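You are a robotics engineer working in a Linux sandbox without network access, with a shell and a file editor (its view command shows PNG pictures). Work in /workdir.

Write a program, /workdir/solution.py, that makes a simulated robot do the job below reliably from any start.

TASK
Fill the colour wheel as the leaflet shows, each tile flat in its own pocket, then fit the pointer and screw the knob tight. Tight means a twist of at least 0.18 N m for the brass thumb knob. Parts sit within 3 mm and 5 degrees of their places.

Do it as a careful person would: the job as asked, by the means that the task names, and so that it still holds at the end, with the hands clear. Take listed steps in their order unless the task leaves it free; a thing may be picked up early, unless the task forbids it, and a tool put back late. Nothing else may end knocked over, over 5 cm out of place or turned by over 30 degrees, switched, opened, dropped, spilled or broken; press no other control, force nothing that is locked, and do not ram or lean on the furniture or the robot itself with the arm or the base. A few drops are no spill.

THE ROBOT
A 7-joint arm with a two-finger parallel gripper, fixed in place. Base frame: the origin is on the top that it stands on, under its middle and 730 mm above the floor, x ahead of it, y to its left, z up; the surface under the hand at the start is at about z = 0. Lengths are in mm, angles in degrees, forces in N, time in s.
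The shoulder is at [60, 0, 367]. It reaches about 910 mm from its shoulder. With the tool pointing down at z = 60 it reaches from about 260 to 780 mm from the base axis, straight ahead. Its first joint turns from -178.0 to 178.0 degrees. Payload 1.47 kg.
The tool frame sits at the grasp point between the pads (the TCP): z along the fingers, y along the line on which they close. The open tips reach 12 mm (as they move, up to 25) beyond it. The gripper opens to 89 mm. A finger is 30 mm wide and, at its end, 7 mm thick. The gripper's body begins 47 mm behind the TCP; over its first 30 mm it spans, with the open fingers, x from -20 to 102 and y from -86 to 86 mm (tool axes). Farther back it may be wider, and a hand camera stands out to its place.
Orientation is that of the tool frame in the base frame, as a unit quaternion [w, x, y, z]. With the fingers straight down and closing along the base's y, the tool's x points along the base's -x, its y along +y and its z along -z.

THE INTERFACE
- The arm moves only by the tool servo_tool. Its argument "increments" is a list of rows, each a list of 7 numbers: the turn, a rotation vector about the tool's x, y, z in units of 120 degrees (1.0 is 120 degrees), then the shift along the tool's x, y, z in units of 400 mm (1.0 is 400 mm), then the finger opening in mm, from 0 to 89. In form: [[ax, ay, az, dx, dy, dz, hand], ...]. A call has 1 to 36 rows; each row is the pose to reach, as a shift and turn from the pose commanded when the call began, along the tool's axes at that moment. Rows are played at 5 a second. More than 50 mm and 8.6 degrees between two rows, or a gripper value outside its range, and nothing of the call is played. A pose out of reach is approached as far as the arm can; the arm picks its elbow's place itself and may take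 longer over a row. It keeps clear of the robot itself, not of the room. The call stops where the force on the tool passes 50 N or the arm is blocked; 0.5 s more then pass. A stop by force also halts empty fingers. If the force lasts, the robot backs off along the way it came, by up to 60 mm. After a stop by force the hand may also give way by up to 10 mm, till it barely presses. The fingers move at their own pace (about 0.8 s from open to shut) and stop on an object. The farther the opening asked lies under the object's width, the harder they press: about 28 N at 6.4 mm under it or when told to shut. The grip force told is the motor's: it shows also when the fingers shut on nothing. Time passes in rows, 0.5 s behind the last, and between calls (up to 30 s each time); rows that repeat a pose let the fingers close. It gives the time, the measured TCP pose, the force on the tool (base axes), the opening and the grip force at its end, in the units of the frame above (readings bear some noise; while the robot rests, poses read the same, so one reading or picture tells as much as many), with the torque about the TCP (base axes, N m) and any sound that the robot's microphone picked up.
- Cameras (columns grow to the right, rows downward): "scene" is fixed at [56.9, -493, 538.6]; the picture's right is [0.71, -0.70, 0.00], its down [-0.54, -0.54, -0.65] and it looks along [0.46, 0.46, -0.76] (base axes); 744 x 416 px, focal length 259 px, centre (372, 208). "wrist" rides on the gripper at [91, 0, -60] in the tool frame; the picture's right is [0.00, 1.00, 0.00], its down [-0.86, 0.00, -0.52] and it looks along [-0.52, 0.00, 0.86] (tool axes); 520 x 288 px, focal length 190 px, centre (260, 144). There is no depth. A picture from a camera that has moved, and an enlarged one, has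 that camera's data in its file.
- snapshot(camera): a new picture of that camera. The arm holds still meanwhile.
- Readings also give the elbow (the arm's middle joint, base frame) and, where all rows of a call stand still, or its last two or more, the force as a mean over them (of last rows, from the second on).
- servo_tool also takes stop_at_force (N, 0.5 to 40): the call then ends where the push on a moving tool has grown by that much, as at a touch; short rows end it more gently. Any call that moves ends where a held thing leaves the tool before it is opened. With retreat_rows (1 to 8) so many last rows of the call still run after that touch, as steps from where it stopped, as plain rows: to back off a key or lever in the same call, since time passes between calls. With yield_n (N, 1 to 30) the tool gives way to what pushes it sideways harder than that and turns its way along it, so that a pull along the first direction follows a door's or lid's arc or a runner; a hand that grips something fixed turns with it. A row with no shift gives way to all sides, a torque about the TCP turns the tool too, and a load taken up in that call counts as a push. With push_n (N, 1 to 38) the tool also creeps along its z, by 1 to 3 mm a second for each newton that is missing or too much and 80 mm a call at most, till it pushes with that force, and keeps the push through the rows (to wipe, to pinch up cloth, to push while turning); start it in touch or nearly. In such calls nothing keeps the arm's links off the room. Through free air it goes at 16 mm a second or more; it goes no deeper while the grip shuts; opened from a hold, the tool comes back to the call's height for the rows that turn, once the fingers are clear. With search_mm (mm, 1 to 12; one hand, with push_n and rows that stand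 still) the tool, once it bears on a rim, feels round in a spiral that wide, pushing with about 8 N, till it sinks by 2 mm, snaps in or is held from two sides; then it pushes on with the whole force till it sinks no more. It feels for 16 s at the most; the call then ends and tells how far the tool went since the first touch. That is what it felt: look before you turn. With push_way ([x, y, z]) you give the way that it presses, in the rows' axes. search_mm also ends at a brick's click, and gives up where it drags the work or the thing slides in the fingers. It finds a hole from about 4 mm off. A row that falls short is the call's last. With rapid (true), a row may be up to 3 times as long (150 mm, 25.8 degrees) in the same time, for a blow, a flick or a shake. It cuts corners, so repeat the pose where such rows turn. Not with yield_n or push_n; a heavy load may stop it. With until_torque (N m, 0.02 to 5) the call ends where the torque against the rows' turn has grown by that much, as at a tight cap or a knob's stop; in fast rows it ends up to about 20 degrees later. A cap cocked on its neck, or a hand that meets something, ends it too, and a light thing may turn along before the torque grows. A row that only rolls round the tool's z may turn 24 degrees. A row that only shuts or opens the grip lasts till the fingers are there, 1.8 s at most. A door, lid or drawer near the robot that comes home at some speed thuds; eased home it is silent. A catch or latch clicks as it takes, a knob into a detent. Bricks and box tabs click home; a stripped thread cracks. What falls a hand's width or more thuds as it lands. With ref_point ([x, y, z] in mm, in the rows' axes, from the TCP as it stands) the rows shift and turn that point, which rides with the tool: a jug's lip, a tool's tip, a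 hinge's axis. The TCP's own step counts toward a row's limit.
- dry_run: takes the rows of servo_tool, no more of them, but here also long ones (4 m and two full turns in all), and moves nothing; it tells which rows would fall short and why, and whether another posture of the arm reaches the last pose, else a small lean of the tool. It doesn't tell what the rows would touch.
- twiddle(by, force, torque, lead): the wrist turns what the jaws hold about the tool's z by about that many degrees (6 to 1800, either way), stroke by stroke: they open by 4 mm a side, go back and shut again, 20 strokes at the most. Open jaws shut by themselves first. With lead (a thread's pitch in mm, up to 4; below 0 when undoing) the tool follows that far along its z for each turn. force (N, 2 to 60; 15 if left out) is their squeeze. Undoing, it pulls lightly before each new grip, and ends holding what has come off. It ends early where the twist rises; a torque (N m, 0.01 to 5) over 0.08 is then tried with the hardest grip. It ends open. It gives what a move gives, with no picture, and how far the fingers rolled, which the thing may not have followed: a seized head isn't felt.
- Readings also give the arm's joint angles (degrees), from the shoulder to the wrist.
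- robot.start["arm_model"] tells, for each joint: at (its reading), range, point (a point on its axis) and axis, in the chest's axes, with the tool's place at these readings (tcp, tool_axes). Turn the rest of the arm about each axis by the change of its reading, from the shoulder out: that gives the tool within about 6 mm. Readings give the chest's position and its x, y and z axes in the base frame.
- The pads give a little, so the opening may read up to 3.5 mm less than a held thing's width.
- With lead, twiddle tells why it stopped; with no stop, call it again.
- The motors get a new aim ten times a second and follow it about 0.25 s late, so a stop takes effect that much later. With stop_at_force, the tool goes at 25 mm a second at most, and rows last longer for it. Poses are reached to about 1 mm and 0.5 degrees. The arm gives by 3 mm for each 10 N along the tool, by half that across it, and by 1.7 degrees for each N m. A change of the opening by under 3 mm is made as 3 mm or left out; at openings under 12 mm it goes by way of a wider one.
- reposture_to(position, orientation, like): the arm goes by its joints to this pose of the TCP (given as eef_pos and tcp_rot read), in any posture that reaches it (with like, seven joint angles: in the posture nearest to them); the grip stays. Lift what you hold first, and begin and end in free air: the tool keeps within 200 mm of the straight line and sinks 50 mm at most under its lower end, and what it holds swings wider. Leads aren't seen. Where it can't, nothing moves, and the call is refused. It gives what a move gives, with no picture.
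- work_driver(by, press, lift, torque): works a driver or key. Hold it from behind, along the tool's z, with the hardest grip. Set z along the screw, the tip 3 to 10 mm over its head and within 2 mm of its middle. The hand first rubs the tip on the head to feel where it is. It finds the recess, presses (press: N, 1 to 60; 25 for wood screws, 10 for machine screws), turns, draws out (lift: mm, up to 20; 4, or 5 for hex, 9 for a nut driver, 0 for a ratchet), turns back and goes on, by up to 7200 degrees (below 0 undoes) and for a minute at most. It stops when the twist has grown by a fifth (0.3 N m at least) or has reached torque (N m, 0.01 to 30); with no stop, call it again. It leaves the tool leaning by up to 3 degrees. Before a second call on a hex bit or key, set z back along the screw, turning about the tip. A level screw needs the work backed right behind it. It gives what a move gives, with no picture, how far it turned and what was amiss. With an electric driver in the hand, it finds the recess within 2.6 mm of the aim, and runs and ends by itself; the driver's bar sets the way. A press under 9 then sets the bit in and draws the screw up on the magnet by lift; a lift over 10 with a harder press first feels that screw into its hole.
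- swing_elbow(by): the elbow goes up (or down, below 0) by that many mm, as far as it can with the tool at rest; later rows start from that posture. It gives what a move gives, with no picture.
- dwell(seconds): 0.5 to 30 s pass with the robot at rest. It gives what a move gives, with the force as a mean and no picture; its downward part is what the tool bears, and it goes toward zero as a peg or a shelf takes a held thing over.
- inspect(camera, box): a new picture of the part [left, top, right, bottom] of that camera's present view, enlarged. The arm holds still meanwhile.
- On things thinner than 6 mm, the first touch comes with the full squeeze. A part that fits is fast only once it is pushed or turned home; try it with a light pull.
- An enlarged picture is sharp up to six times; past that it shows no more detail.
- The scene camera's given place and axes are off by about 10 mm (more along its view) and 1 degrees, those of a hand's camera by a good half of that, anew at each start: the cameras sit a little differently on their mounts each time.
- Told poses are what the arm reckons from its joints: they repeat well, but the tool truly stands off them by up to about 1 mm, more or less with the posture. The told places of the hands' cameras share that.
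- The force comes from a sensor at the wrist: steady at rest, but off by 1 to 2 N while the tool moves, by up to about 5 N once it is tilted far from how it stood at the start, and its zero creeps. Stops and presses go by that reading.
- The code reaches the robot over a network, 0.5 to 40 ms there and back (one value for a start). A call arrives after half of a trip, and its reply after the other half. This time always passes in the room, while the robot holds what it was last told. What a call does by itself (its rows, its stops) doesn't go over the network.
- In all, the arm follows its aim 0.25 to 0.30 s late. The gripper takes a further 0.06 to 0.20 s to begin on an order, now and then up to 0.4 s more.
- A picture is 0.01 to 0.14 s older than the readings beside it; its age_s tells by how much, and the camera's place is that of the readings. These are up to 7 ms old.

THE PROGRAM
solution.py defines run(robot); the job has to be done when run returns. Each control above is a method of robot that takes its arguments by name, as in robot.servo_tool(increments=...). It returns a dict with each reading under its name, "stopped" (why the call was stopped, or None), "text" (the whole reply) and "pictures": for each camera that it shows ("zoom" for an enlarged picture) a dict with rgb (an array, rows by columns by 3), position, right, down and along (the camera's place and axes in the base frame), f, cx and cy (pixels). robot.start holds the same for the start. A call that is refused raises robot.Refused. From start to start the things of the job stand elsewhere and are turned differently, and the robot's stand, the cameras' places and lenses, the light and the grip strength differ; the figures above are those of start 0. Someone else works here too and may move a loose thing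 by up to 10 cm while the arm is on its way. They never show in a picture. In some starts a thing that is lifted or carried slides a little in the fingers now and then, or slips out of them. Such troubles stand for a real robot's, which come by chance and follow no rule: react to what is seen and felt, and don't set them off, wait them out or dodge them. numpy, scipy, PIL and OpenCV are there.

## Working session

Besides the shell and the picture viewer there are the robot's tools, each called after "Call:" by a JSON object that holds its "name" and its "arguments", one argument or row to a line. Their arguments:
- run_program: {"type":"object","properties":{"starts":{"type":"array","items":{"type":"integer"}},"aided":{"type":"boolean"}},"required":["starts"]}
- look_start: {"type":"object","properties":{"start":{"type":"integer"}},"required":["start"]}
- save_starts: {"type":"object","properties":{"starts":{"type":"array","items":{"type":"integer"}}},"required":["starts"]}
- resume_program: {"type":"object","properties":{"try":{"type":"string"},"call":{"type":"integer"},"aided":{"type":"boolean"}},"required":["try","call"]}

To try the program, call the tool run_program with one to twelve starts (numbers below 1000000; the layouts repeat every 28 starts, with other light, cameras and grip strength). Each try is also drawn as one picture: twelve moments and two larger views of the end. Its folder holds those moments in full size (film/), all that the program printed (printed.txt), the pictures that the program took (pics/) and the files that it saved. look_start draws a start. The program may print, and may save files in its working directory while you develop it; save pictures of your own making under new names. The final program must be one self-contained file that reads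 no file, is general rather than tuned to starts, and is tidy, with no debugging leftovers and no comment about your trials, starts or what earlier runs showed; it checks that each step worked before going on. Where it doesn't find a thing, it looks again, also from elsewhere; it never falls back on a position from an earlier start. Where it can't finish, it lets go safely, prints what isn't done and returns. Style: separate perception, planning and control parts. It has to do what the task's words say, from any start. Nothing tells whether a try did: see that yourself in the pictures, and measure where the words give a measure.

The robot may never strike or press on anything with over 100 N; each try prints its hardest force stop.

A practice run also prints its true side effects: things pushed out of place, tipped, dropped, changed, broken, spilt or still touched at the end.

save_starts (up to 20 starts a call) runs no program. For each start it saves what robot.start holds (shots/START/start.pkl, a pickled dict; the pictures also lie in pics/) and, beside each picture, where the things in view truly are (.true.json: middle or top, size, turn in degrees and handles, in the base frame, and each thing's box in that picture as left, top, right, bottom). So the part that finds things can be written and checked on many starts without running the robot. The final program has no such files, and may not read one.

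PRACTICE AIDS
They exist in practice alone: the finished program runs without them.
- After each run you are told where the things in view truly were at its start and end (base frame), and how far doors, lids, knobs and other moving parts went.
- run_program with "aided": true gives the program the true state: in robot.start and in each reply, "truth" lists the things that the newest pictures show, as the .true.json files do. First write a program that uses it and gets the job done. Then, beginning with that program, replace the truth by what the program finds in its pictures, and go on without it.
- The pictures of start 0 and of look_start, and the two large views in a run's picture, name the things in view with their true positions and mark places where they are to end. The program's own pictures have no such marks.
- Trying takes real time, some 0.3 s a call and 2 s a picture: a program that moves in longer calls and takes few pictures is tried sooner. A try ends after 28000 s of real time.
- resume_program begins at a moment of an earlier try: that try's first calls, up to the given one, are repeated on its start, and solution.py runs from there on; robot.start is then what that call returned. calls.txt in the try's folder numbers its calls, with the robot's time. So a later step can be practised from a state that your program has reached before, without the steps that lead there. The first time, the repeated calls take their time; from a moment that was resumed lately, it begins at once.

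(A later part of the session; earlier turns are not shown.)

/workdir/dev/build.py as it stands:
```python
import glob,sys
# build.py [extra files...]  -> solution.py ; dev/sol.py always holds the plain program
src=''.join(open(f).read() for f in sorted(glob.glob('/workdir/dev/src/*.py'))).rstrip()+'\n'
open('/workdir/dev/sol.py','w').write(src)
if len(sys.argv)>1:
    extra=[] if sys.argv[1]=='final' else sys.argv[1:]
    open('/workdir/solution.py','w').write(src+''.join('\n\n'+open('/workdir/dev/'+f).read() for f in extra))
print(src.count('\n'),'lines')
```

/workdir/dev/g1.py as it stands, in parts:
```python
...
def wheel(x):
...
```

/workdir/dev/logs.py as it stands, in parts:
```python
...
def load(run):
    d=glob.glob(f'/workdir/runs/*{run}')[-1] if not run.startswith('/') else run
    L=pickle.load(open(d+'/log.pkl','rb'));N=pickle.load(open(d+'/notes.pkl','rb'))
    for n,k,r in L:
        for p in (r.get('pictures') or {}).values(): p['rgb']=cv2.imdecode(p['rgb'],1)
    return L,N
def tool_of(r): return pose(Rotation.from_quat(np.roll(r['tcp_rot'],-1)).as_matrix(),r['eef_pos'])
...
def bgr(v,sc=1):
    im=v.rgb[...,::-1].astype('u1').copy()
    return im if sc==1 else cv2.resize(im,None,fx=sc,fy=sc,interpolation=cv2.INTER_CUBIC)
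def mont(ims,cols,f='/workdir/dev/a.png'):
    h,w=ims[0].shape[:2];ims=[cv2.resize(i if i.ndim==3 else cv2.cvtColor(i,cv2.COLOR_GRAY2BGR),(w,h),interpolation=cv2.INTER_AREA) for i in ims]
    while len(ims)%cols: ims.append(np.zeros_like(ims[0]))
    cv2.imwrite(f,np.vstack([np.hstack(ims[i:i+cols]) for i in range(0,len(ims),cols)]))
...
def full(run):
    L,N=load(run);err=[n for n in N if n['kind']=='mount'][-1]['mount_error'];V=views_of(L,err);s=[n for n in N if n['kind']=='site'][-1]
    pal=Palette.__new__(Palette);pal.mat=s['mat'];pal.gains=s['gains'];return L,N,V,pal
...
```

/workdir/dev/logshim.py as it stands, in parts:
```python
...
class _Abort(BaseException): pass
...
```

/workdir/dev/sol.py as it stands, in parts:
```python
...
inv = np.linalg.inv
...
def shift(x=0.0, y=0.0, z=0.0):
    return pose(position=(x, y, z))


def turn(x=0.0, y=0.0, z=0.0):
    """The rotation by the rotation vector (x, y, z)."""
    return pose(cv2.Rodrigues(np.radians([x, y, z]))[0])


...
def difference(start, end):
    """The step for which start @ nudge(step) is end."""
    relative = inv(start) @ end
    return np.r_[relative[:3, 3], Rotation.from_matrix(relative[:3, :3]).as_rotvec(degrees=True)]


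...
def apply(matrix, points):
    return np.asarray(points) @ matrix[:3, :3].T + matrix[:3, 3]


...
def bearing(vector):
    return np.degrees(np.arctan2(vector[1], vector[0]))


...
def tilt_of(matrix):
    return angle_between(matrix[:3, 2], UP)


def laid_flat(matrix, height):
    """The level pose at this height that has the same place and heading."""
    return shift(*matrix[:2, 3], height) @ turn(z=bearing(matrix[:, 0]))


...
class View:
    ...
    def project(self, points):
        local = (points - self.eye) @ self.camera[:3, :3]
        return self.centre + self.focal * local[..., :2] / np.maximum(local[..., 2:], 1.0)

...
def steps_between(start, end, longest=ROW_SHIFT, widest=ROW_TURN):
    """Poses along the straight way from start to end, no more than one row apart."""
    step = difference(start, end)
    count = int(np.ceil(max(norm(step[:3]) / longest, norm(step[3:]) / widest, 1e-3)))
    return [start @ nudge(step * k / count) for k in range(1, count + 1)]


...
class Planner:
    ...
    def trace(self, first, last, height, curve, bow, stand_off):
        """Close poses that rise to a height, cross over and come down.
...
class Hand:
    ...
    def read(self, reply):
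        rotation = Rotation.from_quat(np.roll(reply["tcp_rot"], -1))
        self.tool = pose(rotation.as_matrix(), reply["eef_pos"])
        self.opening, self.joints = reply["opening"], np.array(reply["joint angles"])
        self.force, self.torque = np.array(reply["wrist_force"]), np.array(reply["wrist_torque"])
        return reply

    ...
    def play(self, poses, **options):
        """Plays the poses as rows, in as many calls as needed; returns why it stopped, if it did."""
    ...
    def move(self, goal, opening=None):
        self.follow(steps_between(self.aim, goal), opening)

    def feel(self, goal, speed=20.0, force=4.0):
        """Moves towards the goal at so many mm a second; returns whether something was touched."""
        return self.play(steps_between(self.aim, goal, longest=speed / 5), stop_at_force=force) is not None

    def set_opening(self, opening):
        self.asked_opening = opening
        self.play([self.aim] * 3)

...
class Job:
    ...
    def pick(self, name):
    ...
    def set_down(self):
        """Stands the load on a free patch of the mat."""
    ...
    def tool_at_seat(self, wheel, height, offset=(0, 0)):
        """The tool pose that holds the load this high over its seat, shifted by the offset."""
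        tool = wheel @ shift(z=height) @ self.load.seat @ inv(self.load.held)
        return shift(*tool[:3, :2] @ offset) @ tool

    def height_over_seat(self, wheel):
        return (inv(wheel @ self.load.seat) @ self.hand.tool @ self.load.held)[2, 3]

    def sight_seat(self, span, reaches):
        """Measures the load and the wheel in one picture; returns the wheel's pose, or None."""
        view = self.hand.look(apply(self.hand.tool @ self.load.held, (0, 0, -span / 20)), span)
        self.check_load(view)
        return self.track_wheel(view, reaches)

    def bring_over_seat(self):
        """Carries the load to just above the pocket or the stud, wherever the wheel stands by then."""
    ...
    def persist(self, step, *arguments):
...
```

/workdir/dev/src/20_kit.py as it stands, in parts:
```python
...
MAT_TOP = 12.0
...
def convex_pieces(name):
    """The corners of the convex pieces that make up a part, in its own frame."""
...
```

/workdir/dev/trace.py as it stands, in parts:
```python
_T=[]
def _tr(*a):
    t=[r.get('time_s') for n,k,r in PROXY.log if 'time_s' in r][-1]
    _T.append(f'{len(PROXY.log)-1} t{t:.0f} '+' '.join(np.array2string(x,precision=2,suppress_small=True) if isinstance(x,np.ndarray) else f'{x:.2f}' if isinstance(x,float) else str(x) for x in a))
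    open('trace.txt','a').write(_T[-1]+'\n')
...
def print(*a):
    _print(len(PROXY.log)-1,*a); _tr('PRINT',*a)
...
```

```bash
cd /workdir/dev; cat > t31.py <<'E'
from logs import *
# rectified strip across the fingers at tool x=15 plane, for held pictures
rows=[]
for run in sys.argv[1:]:
  L,N,V,pal=full(run);last=None
  for n in N:
    if n['kind']!='held' or (n['name'],n['call']//25)==last: continue
    last=(n['name'],n['call']//25)
    v=V[n['call']]
    ys=np.arange(-25,25,0.1);zs=np.arange(-14,24,0.1)
    P=np.stack([np.full((len(zs),len(ys)),15.),*np.meshgrid(ys,zs)],-1)
    u=v.project(apply(v.tool,P.reshape(-1,3))).reshape(len(zs),len(ys),2).astype('f4')
    im=cv2.remap(bgr(v),u[...,0],u[...,1],cv2.INTER_CUBIC);im=(255*(im/255.)**0.6).astype('u1')
    for y in(-14,-7,0,7,14): cv2.line(im,(250+y*10,0),(250+y*10,400),(0,255,0),1)
    cv2.putText(im,f"{n['call']} {n['name']} {n['held'][1,3]:.2f}",(5,30),0,1,(0,0,255),2)
    rows.append(im)
mont(rows[:16],4)
E
python t31.py 017_start3
```

```text
(no output)
```

View /workdir/dev/a.png

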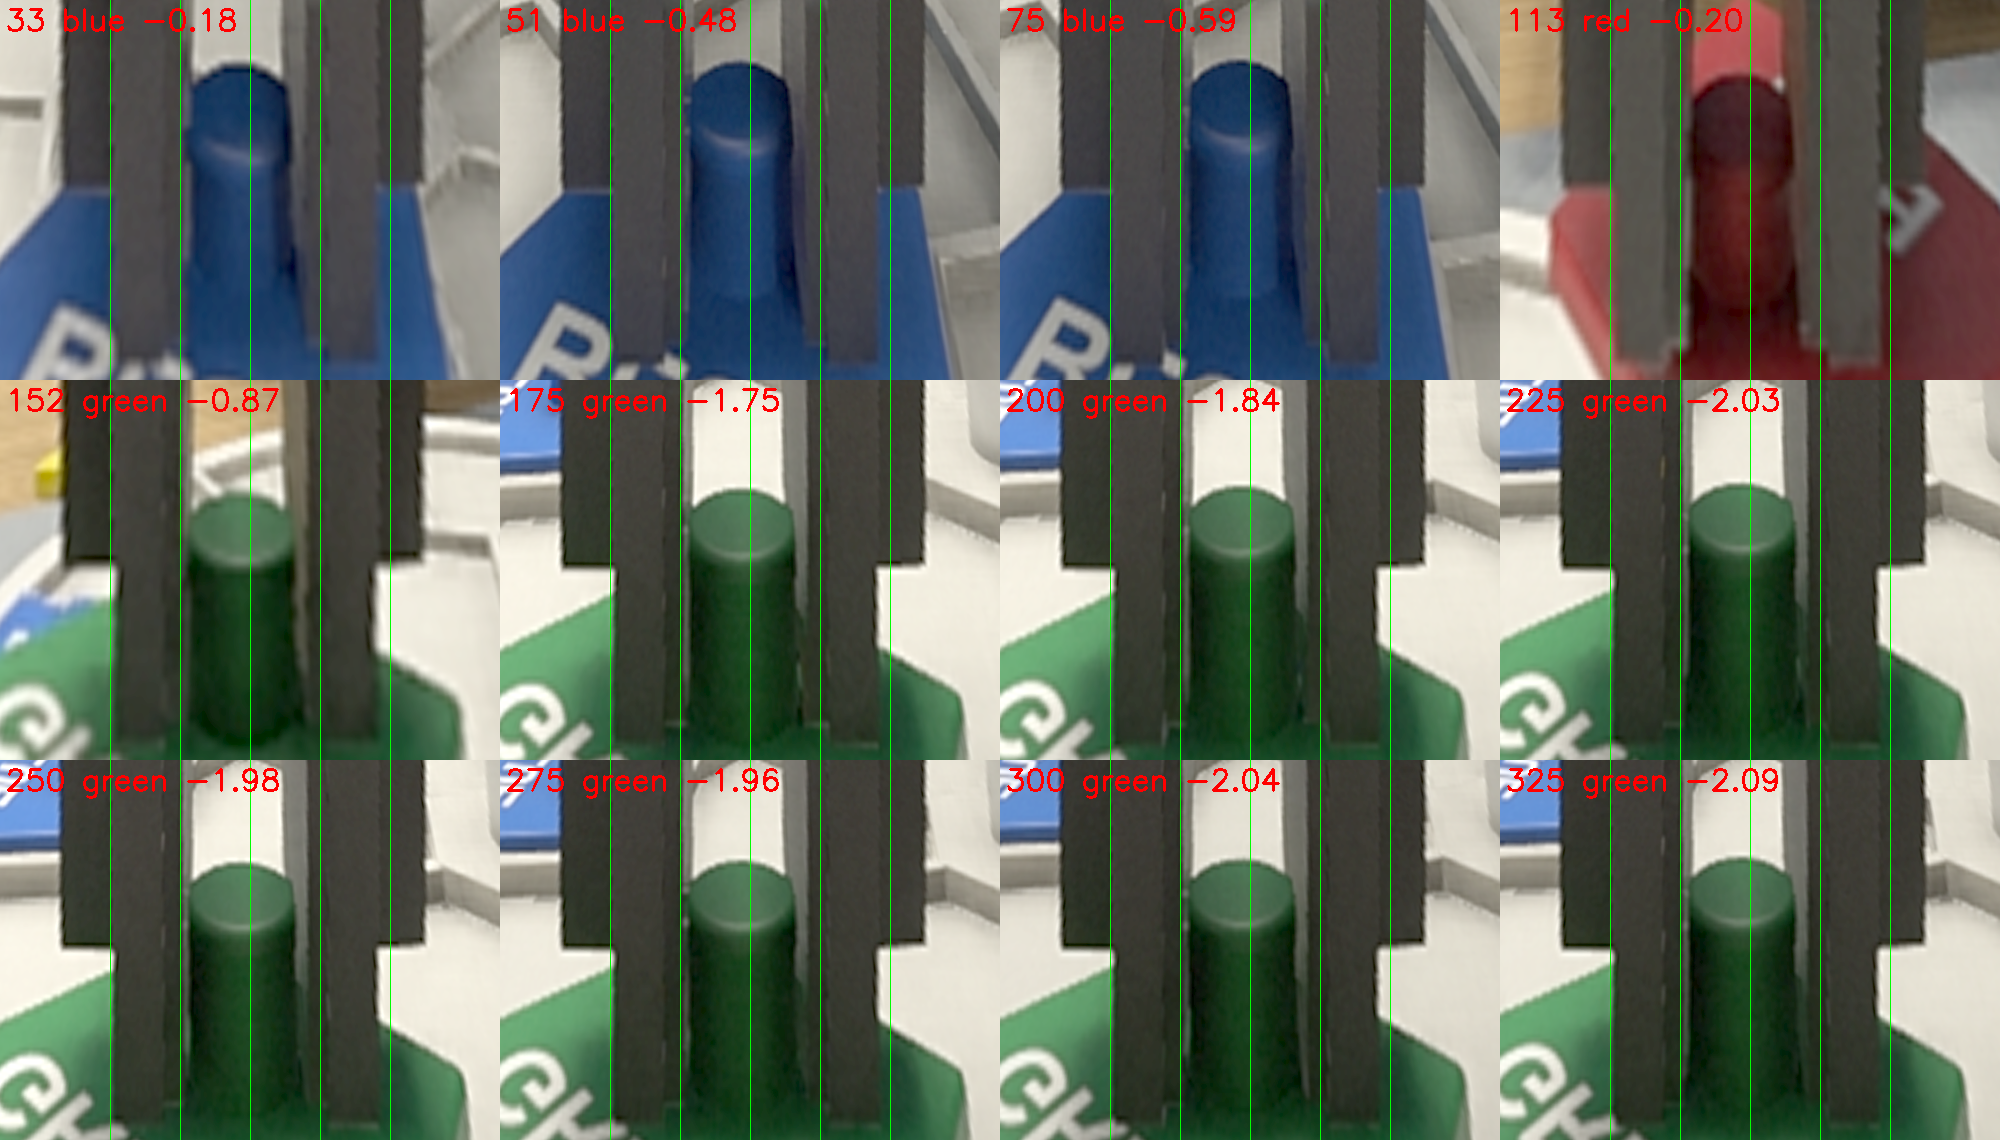

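```bash
cd /workdir/dev; cat > t32.py <<'E'
from logs import *
for run in sys.argv[1:]:
  L,N,V,pal=full(run)
  for line in open(glob.glob(f'/workdir/runs/*{run}')[-1]+'/trace.txt'):
    if ' touch ' not in line: continue
    c=int(line.split()[0]);r=L[c][2];p=L[c-1][2]
    n=[n for n in N if n['kind']=='held' and n['call']<c][-1];R=(tool_of(r)@n['held'])[:3,:3]
    print(c,n['name'],line[line.rindex('['):line.rindex(']')+1],'F',R.T@(np.array(r['wrist_force'])-p['wrist_force']),'T',R.T@(np.array(r['wrist_torque'])-p['wrist_torque']),'toolx',(R.T@tool_of(r)[:3,0])[:2])
E
python t32.py 017_start3 | head -20
```

```text
38 blue [-0.75  0.03  3.14 -0.1   0.16 -0.13] F [-1.08 -0.07 -0.  ] T [ 0.03 -0.05  0.02] toolx [ 0.94 -0.35]
43 blue [-0.41 -0.32  3.31 -0.1  -0.01  0.09] F [-1.13 -0.16  0.1 ] T [ 0.01 -0.12 -0.01] toolx [ 0.94 -0.35]
48 blue [-0.91  0.2   2.64 -0.14 -0.13 -0.04] F [-0.56 -0.37 -0.3 ] T [0.08 0.06 0.03] toolx [ 0.94 -0.35]
53 blue [ 0.65  0.07  4.12  0.31 -0.    0.15] F [-0.61 -0.45  1.1 ] T [ 0.05 -0.1   0.  ] toolx [ 0.94 -0.35]
58 blue [ 0.3  -0.42  4.58  0.2  -0.13 -0.23] F [-0.6   0.57 -0.  ] T [-0.02 -0.09  0.  ] toolx [ 0.93 -0.36]
62 blue [ 0.37  0.32  4.15 -0.22  0.07  0.02] F [-0.2   0.46  0.6 ] T [ 0.02 -0.05  0.01] toolx [ 0.93 -0.36]
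67 blue [-0.82  0.2   2.75 -0.04  0.12  0.22] F [-0.15 -0.26  0.4 ] T [ 0.1   0.05 -0.01] toolx [ 0.93 -0.36]
77 blue [ 0.76  0.42  4.06  0.29 -0.03 -0.11] F [ 0.62 -0.12  0.4 ] T [ 0.06  0.03 -0.  ] toolx [ 0.93 -0.37]
82 blue [-0.18 -0.23  3.45  0.12 -0.02  0.31] F [-0.67  0.85  0.1 ] T [-0.1  -0.03 -0.  ] toolx [ 0.93 -0.37]
87 blue [-1.24  0.05  2.17 -0.24  0.18 -0.07] F [-0.87 -0.31  0.69] T [ 0.04 -0.08 -0.  ] toolx [ 0.93 -0.37]
118 red [ 1.09 -0.43  4.62  0.   -0.18 -0.15] F [-0.67 -0.04  0.4 ] T [0.07 0.03 0.02] toolx [-0.64  0.77]
157 green [-0.15 -0.04  4.04  0.02  0.06  0.1 ] F [-0.25 -0.37  0.3 ] T [0.07 0.   0.  ] toolx [ 0.75 -0.62]
162 green [-0.   -0.21  3.93 -0.15 -0.02 -0.09] F [ 0.13 -0.04  0.7 ] T [ 0.02  0.01 -0.01] toolx [ 0.75 -0.62]
167 green [-0.71  0.79  3.8   0.22 -0.16 -0.09] F [ 0.04  0.14 -0.  ] T [-0.02 -0.    0.01] toolx [ 0.75 -0.62]
172 green [ 0.49 -0.83  3.52 -0.05  0.26  0.25] F [-0.  -0.   0.5] T [0.02 0.04 0.02] toolx [ 0.75 -0.61]
177 green [-0.43 -0.64  3.82 -0.07 -0.3   0.02] F [-0.11 -0.41  0.8 ] T [ 0.04  0.   -0.01] toolx [ 0.74 -0.62]
182 green [ 0.72  0.02  3.81 -0.15 -0.01 -0.13] F [-0.05  0.08  0.5 ] T [-0.   -0.    0.01] toolx [ 0.75 -0.62]
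187 green [0.07 0.61 3.55 0.24 0.17 0.15] F [ 0.23 -0.21  0.5 ] T [0.02 0.04 0.  ] toolx [ 0.74 -0.63]
197 green [-0.2  -0.17  3.63 -0.07 -0.04  0.12] F [-0.09 -0.05  0.4 ] T [ 0.01  0.03 -0.01] toolx [ 0.74 -0.63]
202 green [ 0.42  0.06  3.55 -0.01 -0.18  0.11] F [-0.64 -0.49  0.6 ] T [ 0.08 -0.08 -0.02] toolx [ 0.74 -0.63]
```

```bash
cd /workdir/dev; cat > x_ins.py <<'E'
LIMIT_S=560
def run(robot):
    job=Job(robot);hand=job.hand
    job.persist(job.survey);site=job.site
    rng=np.random.default_rng(int(abs(site.wheel[0,3]+site.wheel[1,3])*100))
    name=str(rng.choice(['blue','red','violet','red violet','red tint','orange tint','yellow tint']))
    def get():
        for _ in range(3):
            if job.load is None: job.pick(name)
            if job.load.seat is not None: break
            job.set_down()
        job.bring_over_seat()
    job.persist(get)
    held0=job.load.held
    def H(): return job.height_over_seat(W)
    def touch(off):
        hand.move(job.tool_at_seat(W,9,off));hand.feel(job.tool_at_seat(W,-1.5,off),4.,3.)
    def pB(off): touch(off);h=H();h>1.5 and hand.play([hand.aim]*12,push_n=7,yield_n=1.5);return h
    def pB2(off): touch(off);h=H();h>1.5 and hand.play(steps_between(hand.aim,shift(z=-h-3)@hand.aim,0.6),stop_at_force=9,yield_n=1.);return h
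    def pC(off): touch(off);h=H();h>1.5 and hand.play([hand.aim]*10,push_n=10);return h
    def pD(off): touch(off);h=H();h>1.5 and hand.play([hand.aim]*3,push_n=8,search_mm=4);return h
    def pG(off):
        touch(off);h=H()
        if h>1.5:
            r=np.r_[np.linspace(0.5,2.8,20),np.full(10,2.8),np.linspace(2.4,0,6)];a=np.arange(36)*2*np.pi/12
            hand.play([shift(q*np.cos(b),q*np.sin(b))@hand.aim for q,b in zip(r,a)],push_n=4)
        return h
    def pF(off):
        pv=shift(convex_pieces(name)[0][:,0].min())
        def P(d,t,z):
            T=W@job.load.seat@shift(d,0,z)@pv@turn(y=-t)@inv(pv)@inv(job.load.held)
            return shift(*T[:3,:2]@off*(1,1,0))@T
        hand.move(P(7,10,9));s1=hand.feel(P(7,10,2.5),8.,3.)
        s2=hand.feel(P(-4,10,2.5),5.,2.5)
        cur=hand.tool@job.load.held@pv;x=(inv(W@job.load.seat@pv)@cur)[:3,3]
        goal=shift(*cur[:2,3],(W@job.load.seat)[2,3]+0.5)@turn(z=bearing((W@job.load.seat)[:,0]))@shift(0.7)@inv(pv)@inv(job.load.held)
        s3=hand.play(steps_between(hand.aim,goal,1,1.2),stop_at_force=4)
        _tr('  tilt',s1,s2,x,bool(s3),float(tilt_of(hand.tool@job.load.held)))
        h=H();hand.feel(shift(z=-h-1.5)@hand.aim,4.,4.);return h
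    prims=[pB,pB2,pC,pD,pG,pF];k=int(rng.integers(6))
    def sight():
        w=job.sight_seat(110,(8,4,2,1.2))
        if w is None: raise _Abort()
        return w
    W=sight()
    while True:
        k+=1;p=prims[k%6];a=rng.uniform(0,2*np.pi);m=(2.0,3.0)[k//6%2];off=m*np.array([np.cos(a),np.sin(a)])
        t=PROXY.log[-2][2].get('time_s',0)
        h=p(off);h2=H();e=difference(W@job.load.seat,hand.tool@job.load.held);t=PROXY.log[-1][2].get('time_s',0)-t
        txt=[l for l in PROXY.log[-1][2]['text'].split('\n') if 'first touch' in l or 'search' in l or 'felt' in l]
        hand.aim=hand.tool;before=job.load.held
        if h2<1.5:
            hand.set_opening(24.);hand.aim=hand.tool
            T=hand.tool@job.load.held;T=laid_flat(T,MAT_TOP+22)
            job.load.held=held0;hand.move(T@inv(held0));hand.set_opening(0.)
        hand.move(shift(z=11-H())@hand.aim);hand.move(job.tool_at_seat(W,11))
        W0=W;W=sight()
        _tr('RES',p.__name__,m,'h',float(h),float(h2),'end',e,'wheel',difference(W0,W)[[0,1,5]],'held',difference(before,job.load.held),float(t),txt)
E
python build.py trace.py x_ins.py logshim.py; sed -i 's/^def _tr(\*a):/def _tr(*a):/' trace.py
```

```text
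1783 lines
```

Call:
{"name": "run_program", "arguments": {
  "starts": [3,8,15,24]
}}

```text
start 3: the program ran to its end; ended at 419 s after 267 calls; force stops 0; side effects: cw orange tint is still touched; picture: runs/018_start3/film.png
truly, at the start (base frame, mm): colour wheel base middle [310.0, 255.0, 51.0], turned -90.0 degrees; yellow tile middle [117.0, 301.0, 20.0], turned -152.0 degrees; yellow orange tile middle [390.0, -28.0, 25.0], turned -65.0 degrees; orange tile middle [105.0, 525.0, 13.0], turned 36.0 degrees; red orange tile middle [355.0, 640.0, 25.0], turned -90.0 degrees; red tile middle [271.0, 450.0, 25.0], turned -88.0 degrees; red violet tile middle [271.0, 62.0, 25.0], turned -76.0 degrees; violet tile middle [214.0, 681.0, 25.0], turned 99.0 degrees; blue violet tile middle [393.0, 718.0, 19.0], turned -173.0 degrees; blue tile middle [271.0, 590.0, 25.0], turned -107.0 degrees; blue green tile middle [432.0, -196.0, 21.0], turned 8.0 degrees; green tile middle [188.0, -131.0, 25.0], turned -99.0 degrees; yellow green tile middle [283.0, -164.0, 25.0], turned -66.0 degrees; yellow tint tile middle [477.0, -24.0, 25.0], turned -73.0 degrees; orange tint tile middle [350.0, 450.0, 25.0], turned -103.0 degrees; red tint tile middle [184.0, -35.0, 25.0], turned -90.0 degrees
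truly, at the end (base frame, mm): colour wheel base middle [309.0, 250.0, 51.0], turned -93.0 degrees; yellow tile middle [116.0, 301.0, 19.0], turned -153.0 degrees; orange tile middle [105.0, 525.0, 13.0], turned 36.0 degrees; red orange tile middle [355.0, 640.0, 25.0], turned -90.0 degrees; red tile middle [271.0, 450.0, 25.0], turned -88.0 degrees; red violet tile middle [271.0, 62.0, 25.0], turned -76.0 degrees; violet tile middle [214.0, 681.0, 25.0], turned 99.0 degrees; blue violet tile middle [393.0, 719.0, 18.0], turned -174.0 degrees; blue tile middle [271.0, 590.0, 25.0], turned -107.0 degrees; green tile middle [188.0, -131.0, 25.0], turned -99.0 degrees; yellow green tile middle [283.0, -164.0, 25.0], turned -66.0 degrees; yellow tint tile middle [477.0, -24.0, 25.0], turned -73.0 degrees; orange tint tile middle [331.0, 210.0, 52.0], turned -153.0 degrees; red tint tile middle [184.0, -35.0, 25.0], turned -90.0 degrees; violet tint tile middle [350.0, 545.0, 25.0], turned -91.0 degrees; blue tint tile middle [183.0, 61.0, 25.0], turned -78.0 degrees
267 Traceback (most recent call last):
  File "solution.py", line 1929, in run
    try: _run(p)
         ~~~~^^^
  File "solution.py", line 1898, in run
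    hand.move(shift(z=11-H())@hand.aim);hand.move(job.tool_at_seat(W,11))
    ~~~~~~~~~^^^^^^^^^^^^^^^^^^^^^^^^^^
  File "solution.py", line 1326, in move
    self.follow(steps_between(self.aim, goal), opening)
    ~~~~~~~~~~~^^^^^^^^^^^^^^^^^^^^^^^^^^^^^^^^^^^^^^^^
  File "solution.py", line 1323, in follow
    raise Setback(f"a move ended early: {stopped}")
<run_path>.Setback: a move ended early: fell short

267 calls 268 real 526 cpu 16

start 8: the program ran to its end; ended at 229 s after 137 calls; force stops 0; side effects: cw red violet is still touched; picture: runs/018_start8/film.png
truly, at the start (base frame, mm): colour wheel base middle [358.0, -78.0, 51.0], turned -135.0 degrees; yellow tile middle [556.0, 308.0, 25.0], turned -137.0 degrees; yellow orange tile middle [145.0, -311.0, 25.0], turned -105.0 degrees; orange tile middle [464.0, 329.0, 13.0], turned -101.0 degrees; red orange tile middle [717.0, 239.0, 13.0], turned 137.0 degrees; red tile middle [468.0, 87.0, 25.0], turned -134.0 degrees; red violet tile middle [193.0, -187.0, 25.0], turned -121.0 degrees; violet tile middle [370.0, 194.0, 22.0], turned -150.0 degrees; blue violet tile middle [615.0, 228.0, 25.0], turned 131.0 degrees; blue tile middle [537.0, 155.0, 25.0], turned -121.0 degrees; blue green tile middle [14.0, -369.0, 22.0], turned 134.0 degrees; green tile middle [-2.0, -264.0, 25.0], turned -145.0 degrees; yellow green tile middle [105.0, -426.0, 25.0], turned 94.0 degrees; yellow tint tile middle [243.0, -436.0, 25.0], turned -24.0 degrees; orange tint tile middle [524.0, 30.0, 25.0], turned -148.0 degrees; red tint tile middle [63.0, -193.0, 25.0], turned -135.0 degrees
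truly, at the end (base frame, mm): colour wheel base middle [358.0, -78.0, 51.0], turned -135.0 degrees; yellow orange tile middle [145.0, -311.0, 25.0], turned -105.0 degrees; red orange tile middle [717.0, 239.0, 13.0], turned 137.0 degrees; red tile middle [468.0, 87.0, 25.0], turned -134.0 degrees; red violet tile middle [260.0, -49.0, 55.0], turned 75.0 degrees; violet tile middle [370.0, 195.0, 21.0], turned -149.0 degrees; blue violet tile middle [615.0, 228.0, 25.0], turned 131.0 degrees; blue tile middle [537.0, 155.0, 25.0], turned -121.0 degrees; blue green tile middle [14.0, -369.0, 21.0], turned 134.0 degrees; green tile middle [-2.0, -264.0, 25.0], turned -145.0 degrees; yellow green tile middle [105.0, -426.0, 25.0], turned 94.0 degrees; yellow tint tile middle [243.0, -436.0, 25.0], turned -24.0 degrees; orange tint tile middle [524.0, 30.0, 25.0], turned -148.0 degrees; red tint tile middle [63.0, -193.0, 25.0], turned -135.0 degrees; violet tint tile middle [608.0, 108.0, 25.0], turned 64.0 degrees; blue tint tile middle [300.0, 125.0, 22.0], turned -131.0 degrees
137 Traceback (most recent call last):
  File "solution.py", line 1929, in run
    try: _run(p)
         ~~~~^^^
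  File "solution.py", line 1898, in run
    hand.move(shift(z=11-H())@hand.aim);hand.move(job.tool_at_seat(W,11))
    ~~~~~~~~~^^^^^^^^^^^^^^^^^^^^^^^^^^
  File "solution.py", line 1326, in move
    self.follow(steps_between(self.aim, goal), opening)
    ~~~~~~~~~~~^^^^^^^^^^^^^^^^^^^^^^^^^^^^^^^^^^^^^^^^
  File "solution.py", line 1323, in follow
    raise Setback(f"a move ended early: {stopped}")
<run_path>.Setback: a move ended early: fell short

137 calls 138 real 263 cpu 21

start 15: the program ran to its end; ended at 260 s after 168 calls; force stops 0; side effects: cw red tint is still touched; picture: runs/018_start15/film.png
truly, at the start (base frame, mm): colour wheel base middle [435.0, -4.0, 51.0], turned -135.0 degrees; yellow tile middle [482.0, 222.0, 25.0], turned -55.0 degrees; yellow orange tile middle [295.0, -336.0, 25.0], turned -171.0 degrees; orange tile middle [566.0, 425.0, 13.0], turned 76.0 degrees; red orange tile middle [699.0, 201.0, 25.0], turned 33.0 degrees; red tile middle [545.0, 162.0, 25.0], turned -134.0 degrees; red violet tile middle [239.0, -259.0, 25.0], turned -178.0 degrees; violet tile middle [361.0, 212.0, 18.0], turned 88.0 degrees; blue violet tile middle [680.0, 297.0, 25.0], turned -132.0 degrees; blue tile middle [613.0, 230.0, 25.0], turned -121.0 degrees; blue green tile middle [139.0, -349.0, 21.0], turned -156.0 degrees; yellow green tile middle [204.0, -409.0, 21.0], turned -39.0 degrees; yellow tint tile middle [199.0, -178.0, 25.0], turned -148.0 degrees; orange tint tile middle [628.0, 123.0, 25.0], turned -112.0 degrees; red tint tile middle [301.0, 150.0, 13.0], turned 98.0 degrees; violet tint tile middle [793.0, 326.0, 13.0], turned 123.0 degrees
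truly, at the end (base frame, mm): colour wheel base middle [437.0, -2.0, 51.0], turned -135.0 degrees; yellow tile middle [482.0, 222.0, 25.0], turned -55.0 degrees; orange tile middle [566.0, 425.0, 13.0], turned 76.0 degrees; red orange tile middle [699.0, 201.0, 25.0], turned 33.0 degrees; red tile middle [545.0, 162.0, 25.0], turned -134.0 degrees; red violet tile middle [239.0, -259.0, 25.0], turned -178.0 degrees; violet tile middle [360.0, 213.0, 17.0], turned 89.0 degrees; blue violet tile middle [680.0, 297.0, 25.0], turned -132.0 degrees; blue tile middle [613.0, 230.0, 25.0], turned -121.0 degrees; blue green tile middle [139.0, -350.0, 21.0], turned -156.0 degrees; green tile middle [76.0, -190.0, 25.0], turned -145.0 degrees; yellow tint tile middle [199.0, -178.0, 25.0], turned -148.0 degrees; orange tint tile middle [628.0, 123.0, 25.0], turned -112.0 degrees; red tint tile middle [390.0, -15.0, 57.0], turned 105.0 degrees; violet tint tile middle [793.0, 326.0, 13.0], turned 123.0 degrees; blue tint tile middle [208.0, -52.0, 25.0], turned -123.0 degrees
168 Traceback (most recent call last):
  File "solution.py", line 1929, in run
    try: _run(p)
         ~~~~^^^
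  File "solution.py", line 1898, in run
    hand.move(shift(z=11-H())@hand.aim);hand.move(job.tool_at_seat(W,11))
    ~~~~~~~~~^^^^^^^^^^^^^^^^^^^^^^^^^^
  File "solution.py", line 1326, in move
    self.follow(steps_between(self.aim, goal), opening)
    ~~~~~~~~~~~^^^^^^^^^^^^^^^^^^^^^^^^^^^^^^^^^^^^^^^^
  File "solution.py", line 1323, in follow
    raise Setback(f"a move ended early: {stopped}")
<run_path>.Setback: a move ended early: fell short

168 calls 169 real 308 cpu 19

start 24: the program ran to its end; ended at 320 s after 197 calls; force stops 0; side effects: cw violet is still touched; picture: runs/018_start24/film.png
truly, at the start (base frame, mm): colour wheel base middle [310.0, 255.0, 51.0], turned -90.0 degrees; yellow tile middle [124.0, 339.0, 21.0], turned 90.0 degrees; yellow orange tile middle [425.0, -86.0, 25.0], turned -95.0 degrees; orange tile middle [193.0, 605.0, 25.0], turned 9.0 degrees; red orange tile middle [344.0, 575.0, 25.0], turned -94.0 degrees; red tile middle [271.0, 450.0, 25.0], turned -88.0 degrees; red violet tile middle [271.0, 62.0, 25.0], turned -76.0 degrees; violet tile middle [88.0, 528.0, 13.0], turned 52.0 degrees; blue violet tile middle [271.0, 641.0, 25.0], turned -87.0 degrees; blue tile middle [271.0, 547.0, 25.0], turned -76.0 degrees; blue green tile middle [271.0, -131.0, 25.0], turned -98.0 degrees; green tile middle [188.0, -131.0, 25.0], turned -99.0 degrees; yellow green tile middle [356.0, -118.0, 25.0], turned 83.0 degrees; yellow tint tile middle [266.0, -35.0, 25.0], turned -103.0 degrees; orange tint tile middle [350.0, 450.0, 25.0], turned -103.0 degrees; red tint tile middle [184.0, -35.0, 25.0], turned -90.0 degrees
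truly, at the end (base frame, mm): colour wheel base middle [312.0, 250.0, 51.0], turned -91.0 degrees; yellow tile middle [123.0, 339.0, 20.0], turned 90.0 degrees; yellow orange tile middle [425.0, -86.0, 25.0], turned -95.0 degrees; orange tile middle [193.0, 605.0, 25.0], turned 9.0 degrees; red orange tile middle [344.0, 575.0, 25.0], turned -94.0 degrees; red tile middle [271.0, 450.0, 25.0], turned -88.0 degrees; red violet tile middle [271.0, 62.0, 25.0], turned -76.0 degrees; violet tile middle [207.0, 253.0, 54.0], turned 88.0 degrees; blue violet tile middle [271.0, 641.0, 25.0], turned -87.0 degrees; blue tile middle [271.0, 547.0, 25.0], turned -76.0 degrees; blue green tile middle [271.0, -131.0, 25.0], turned -98.0 degrees; green tile middle [188.0, -131.0, 25.0], turned -99.0 degrees; yellow green tile middle [356.0, -118.0, 25.0], turned 83.0 degrees; yellow tint tile middle [266.0, -35.0, 25.0], turned -103.0 degrees; orange tint tile middle [350.0, 450.0, 25.0], turned -103.0 degrees; red tint tile middle [184.0, -35.0, 25.0], turned -90.0 degrees
197 Traceback (most recent call last):
  File "solution.py", line 1929, in run
    try: _run(p)
         ~~~~^^^
  File "solution.py", line 1898, in run
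    hand.move(shift(z=11-H())@hand.aim);hand.move(job.tool_at_seat(W,11))
    ~~~~~~~~~^^^^^^^^^^^^^^^^^^^^^^^^^^
  File "solution.py", line 1326, in move
    self.follow(steps_between(self.aim, goal), opening)
    ~~~~~~~~~~~^^^^^^^^^^^^^^^^^^^^^^^^^^^^^^^^^^^^^^^^
  File "solution.py", line 1323, in follow
    raise Setback(f"a move ended early: {stopped}")
<run_path>.Setback: a move ended early: fell short

197 calls 198 real 392 cpu 19
```

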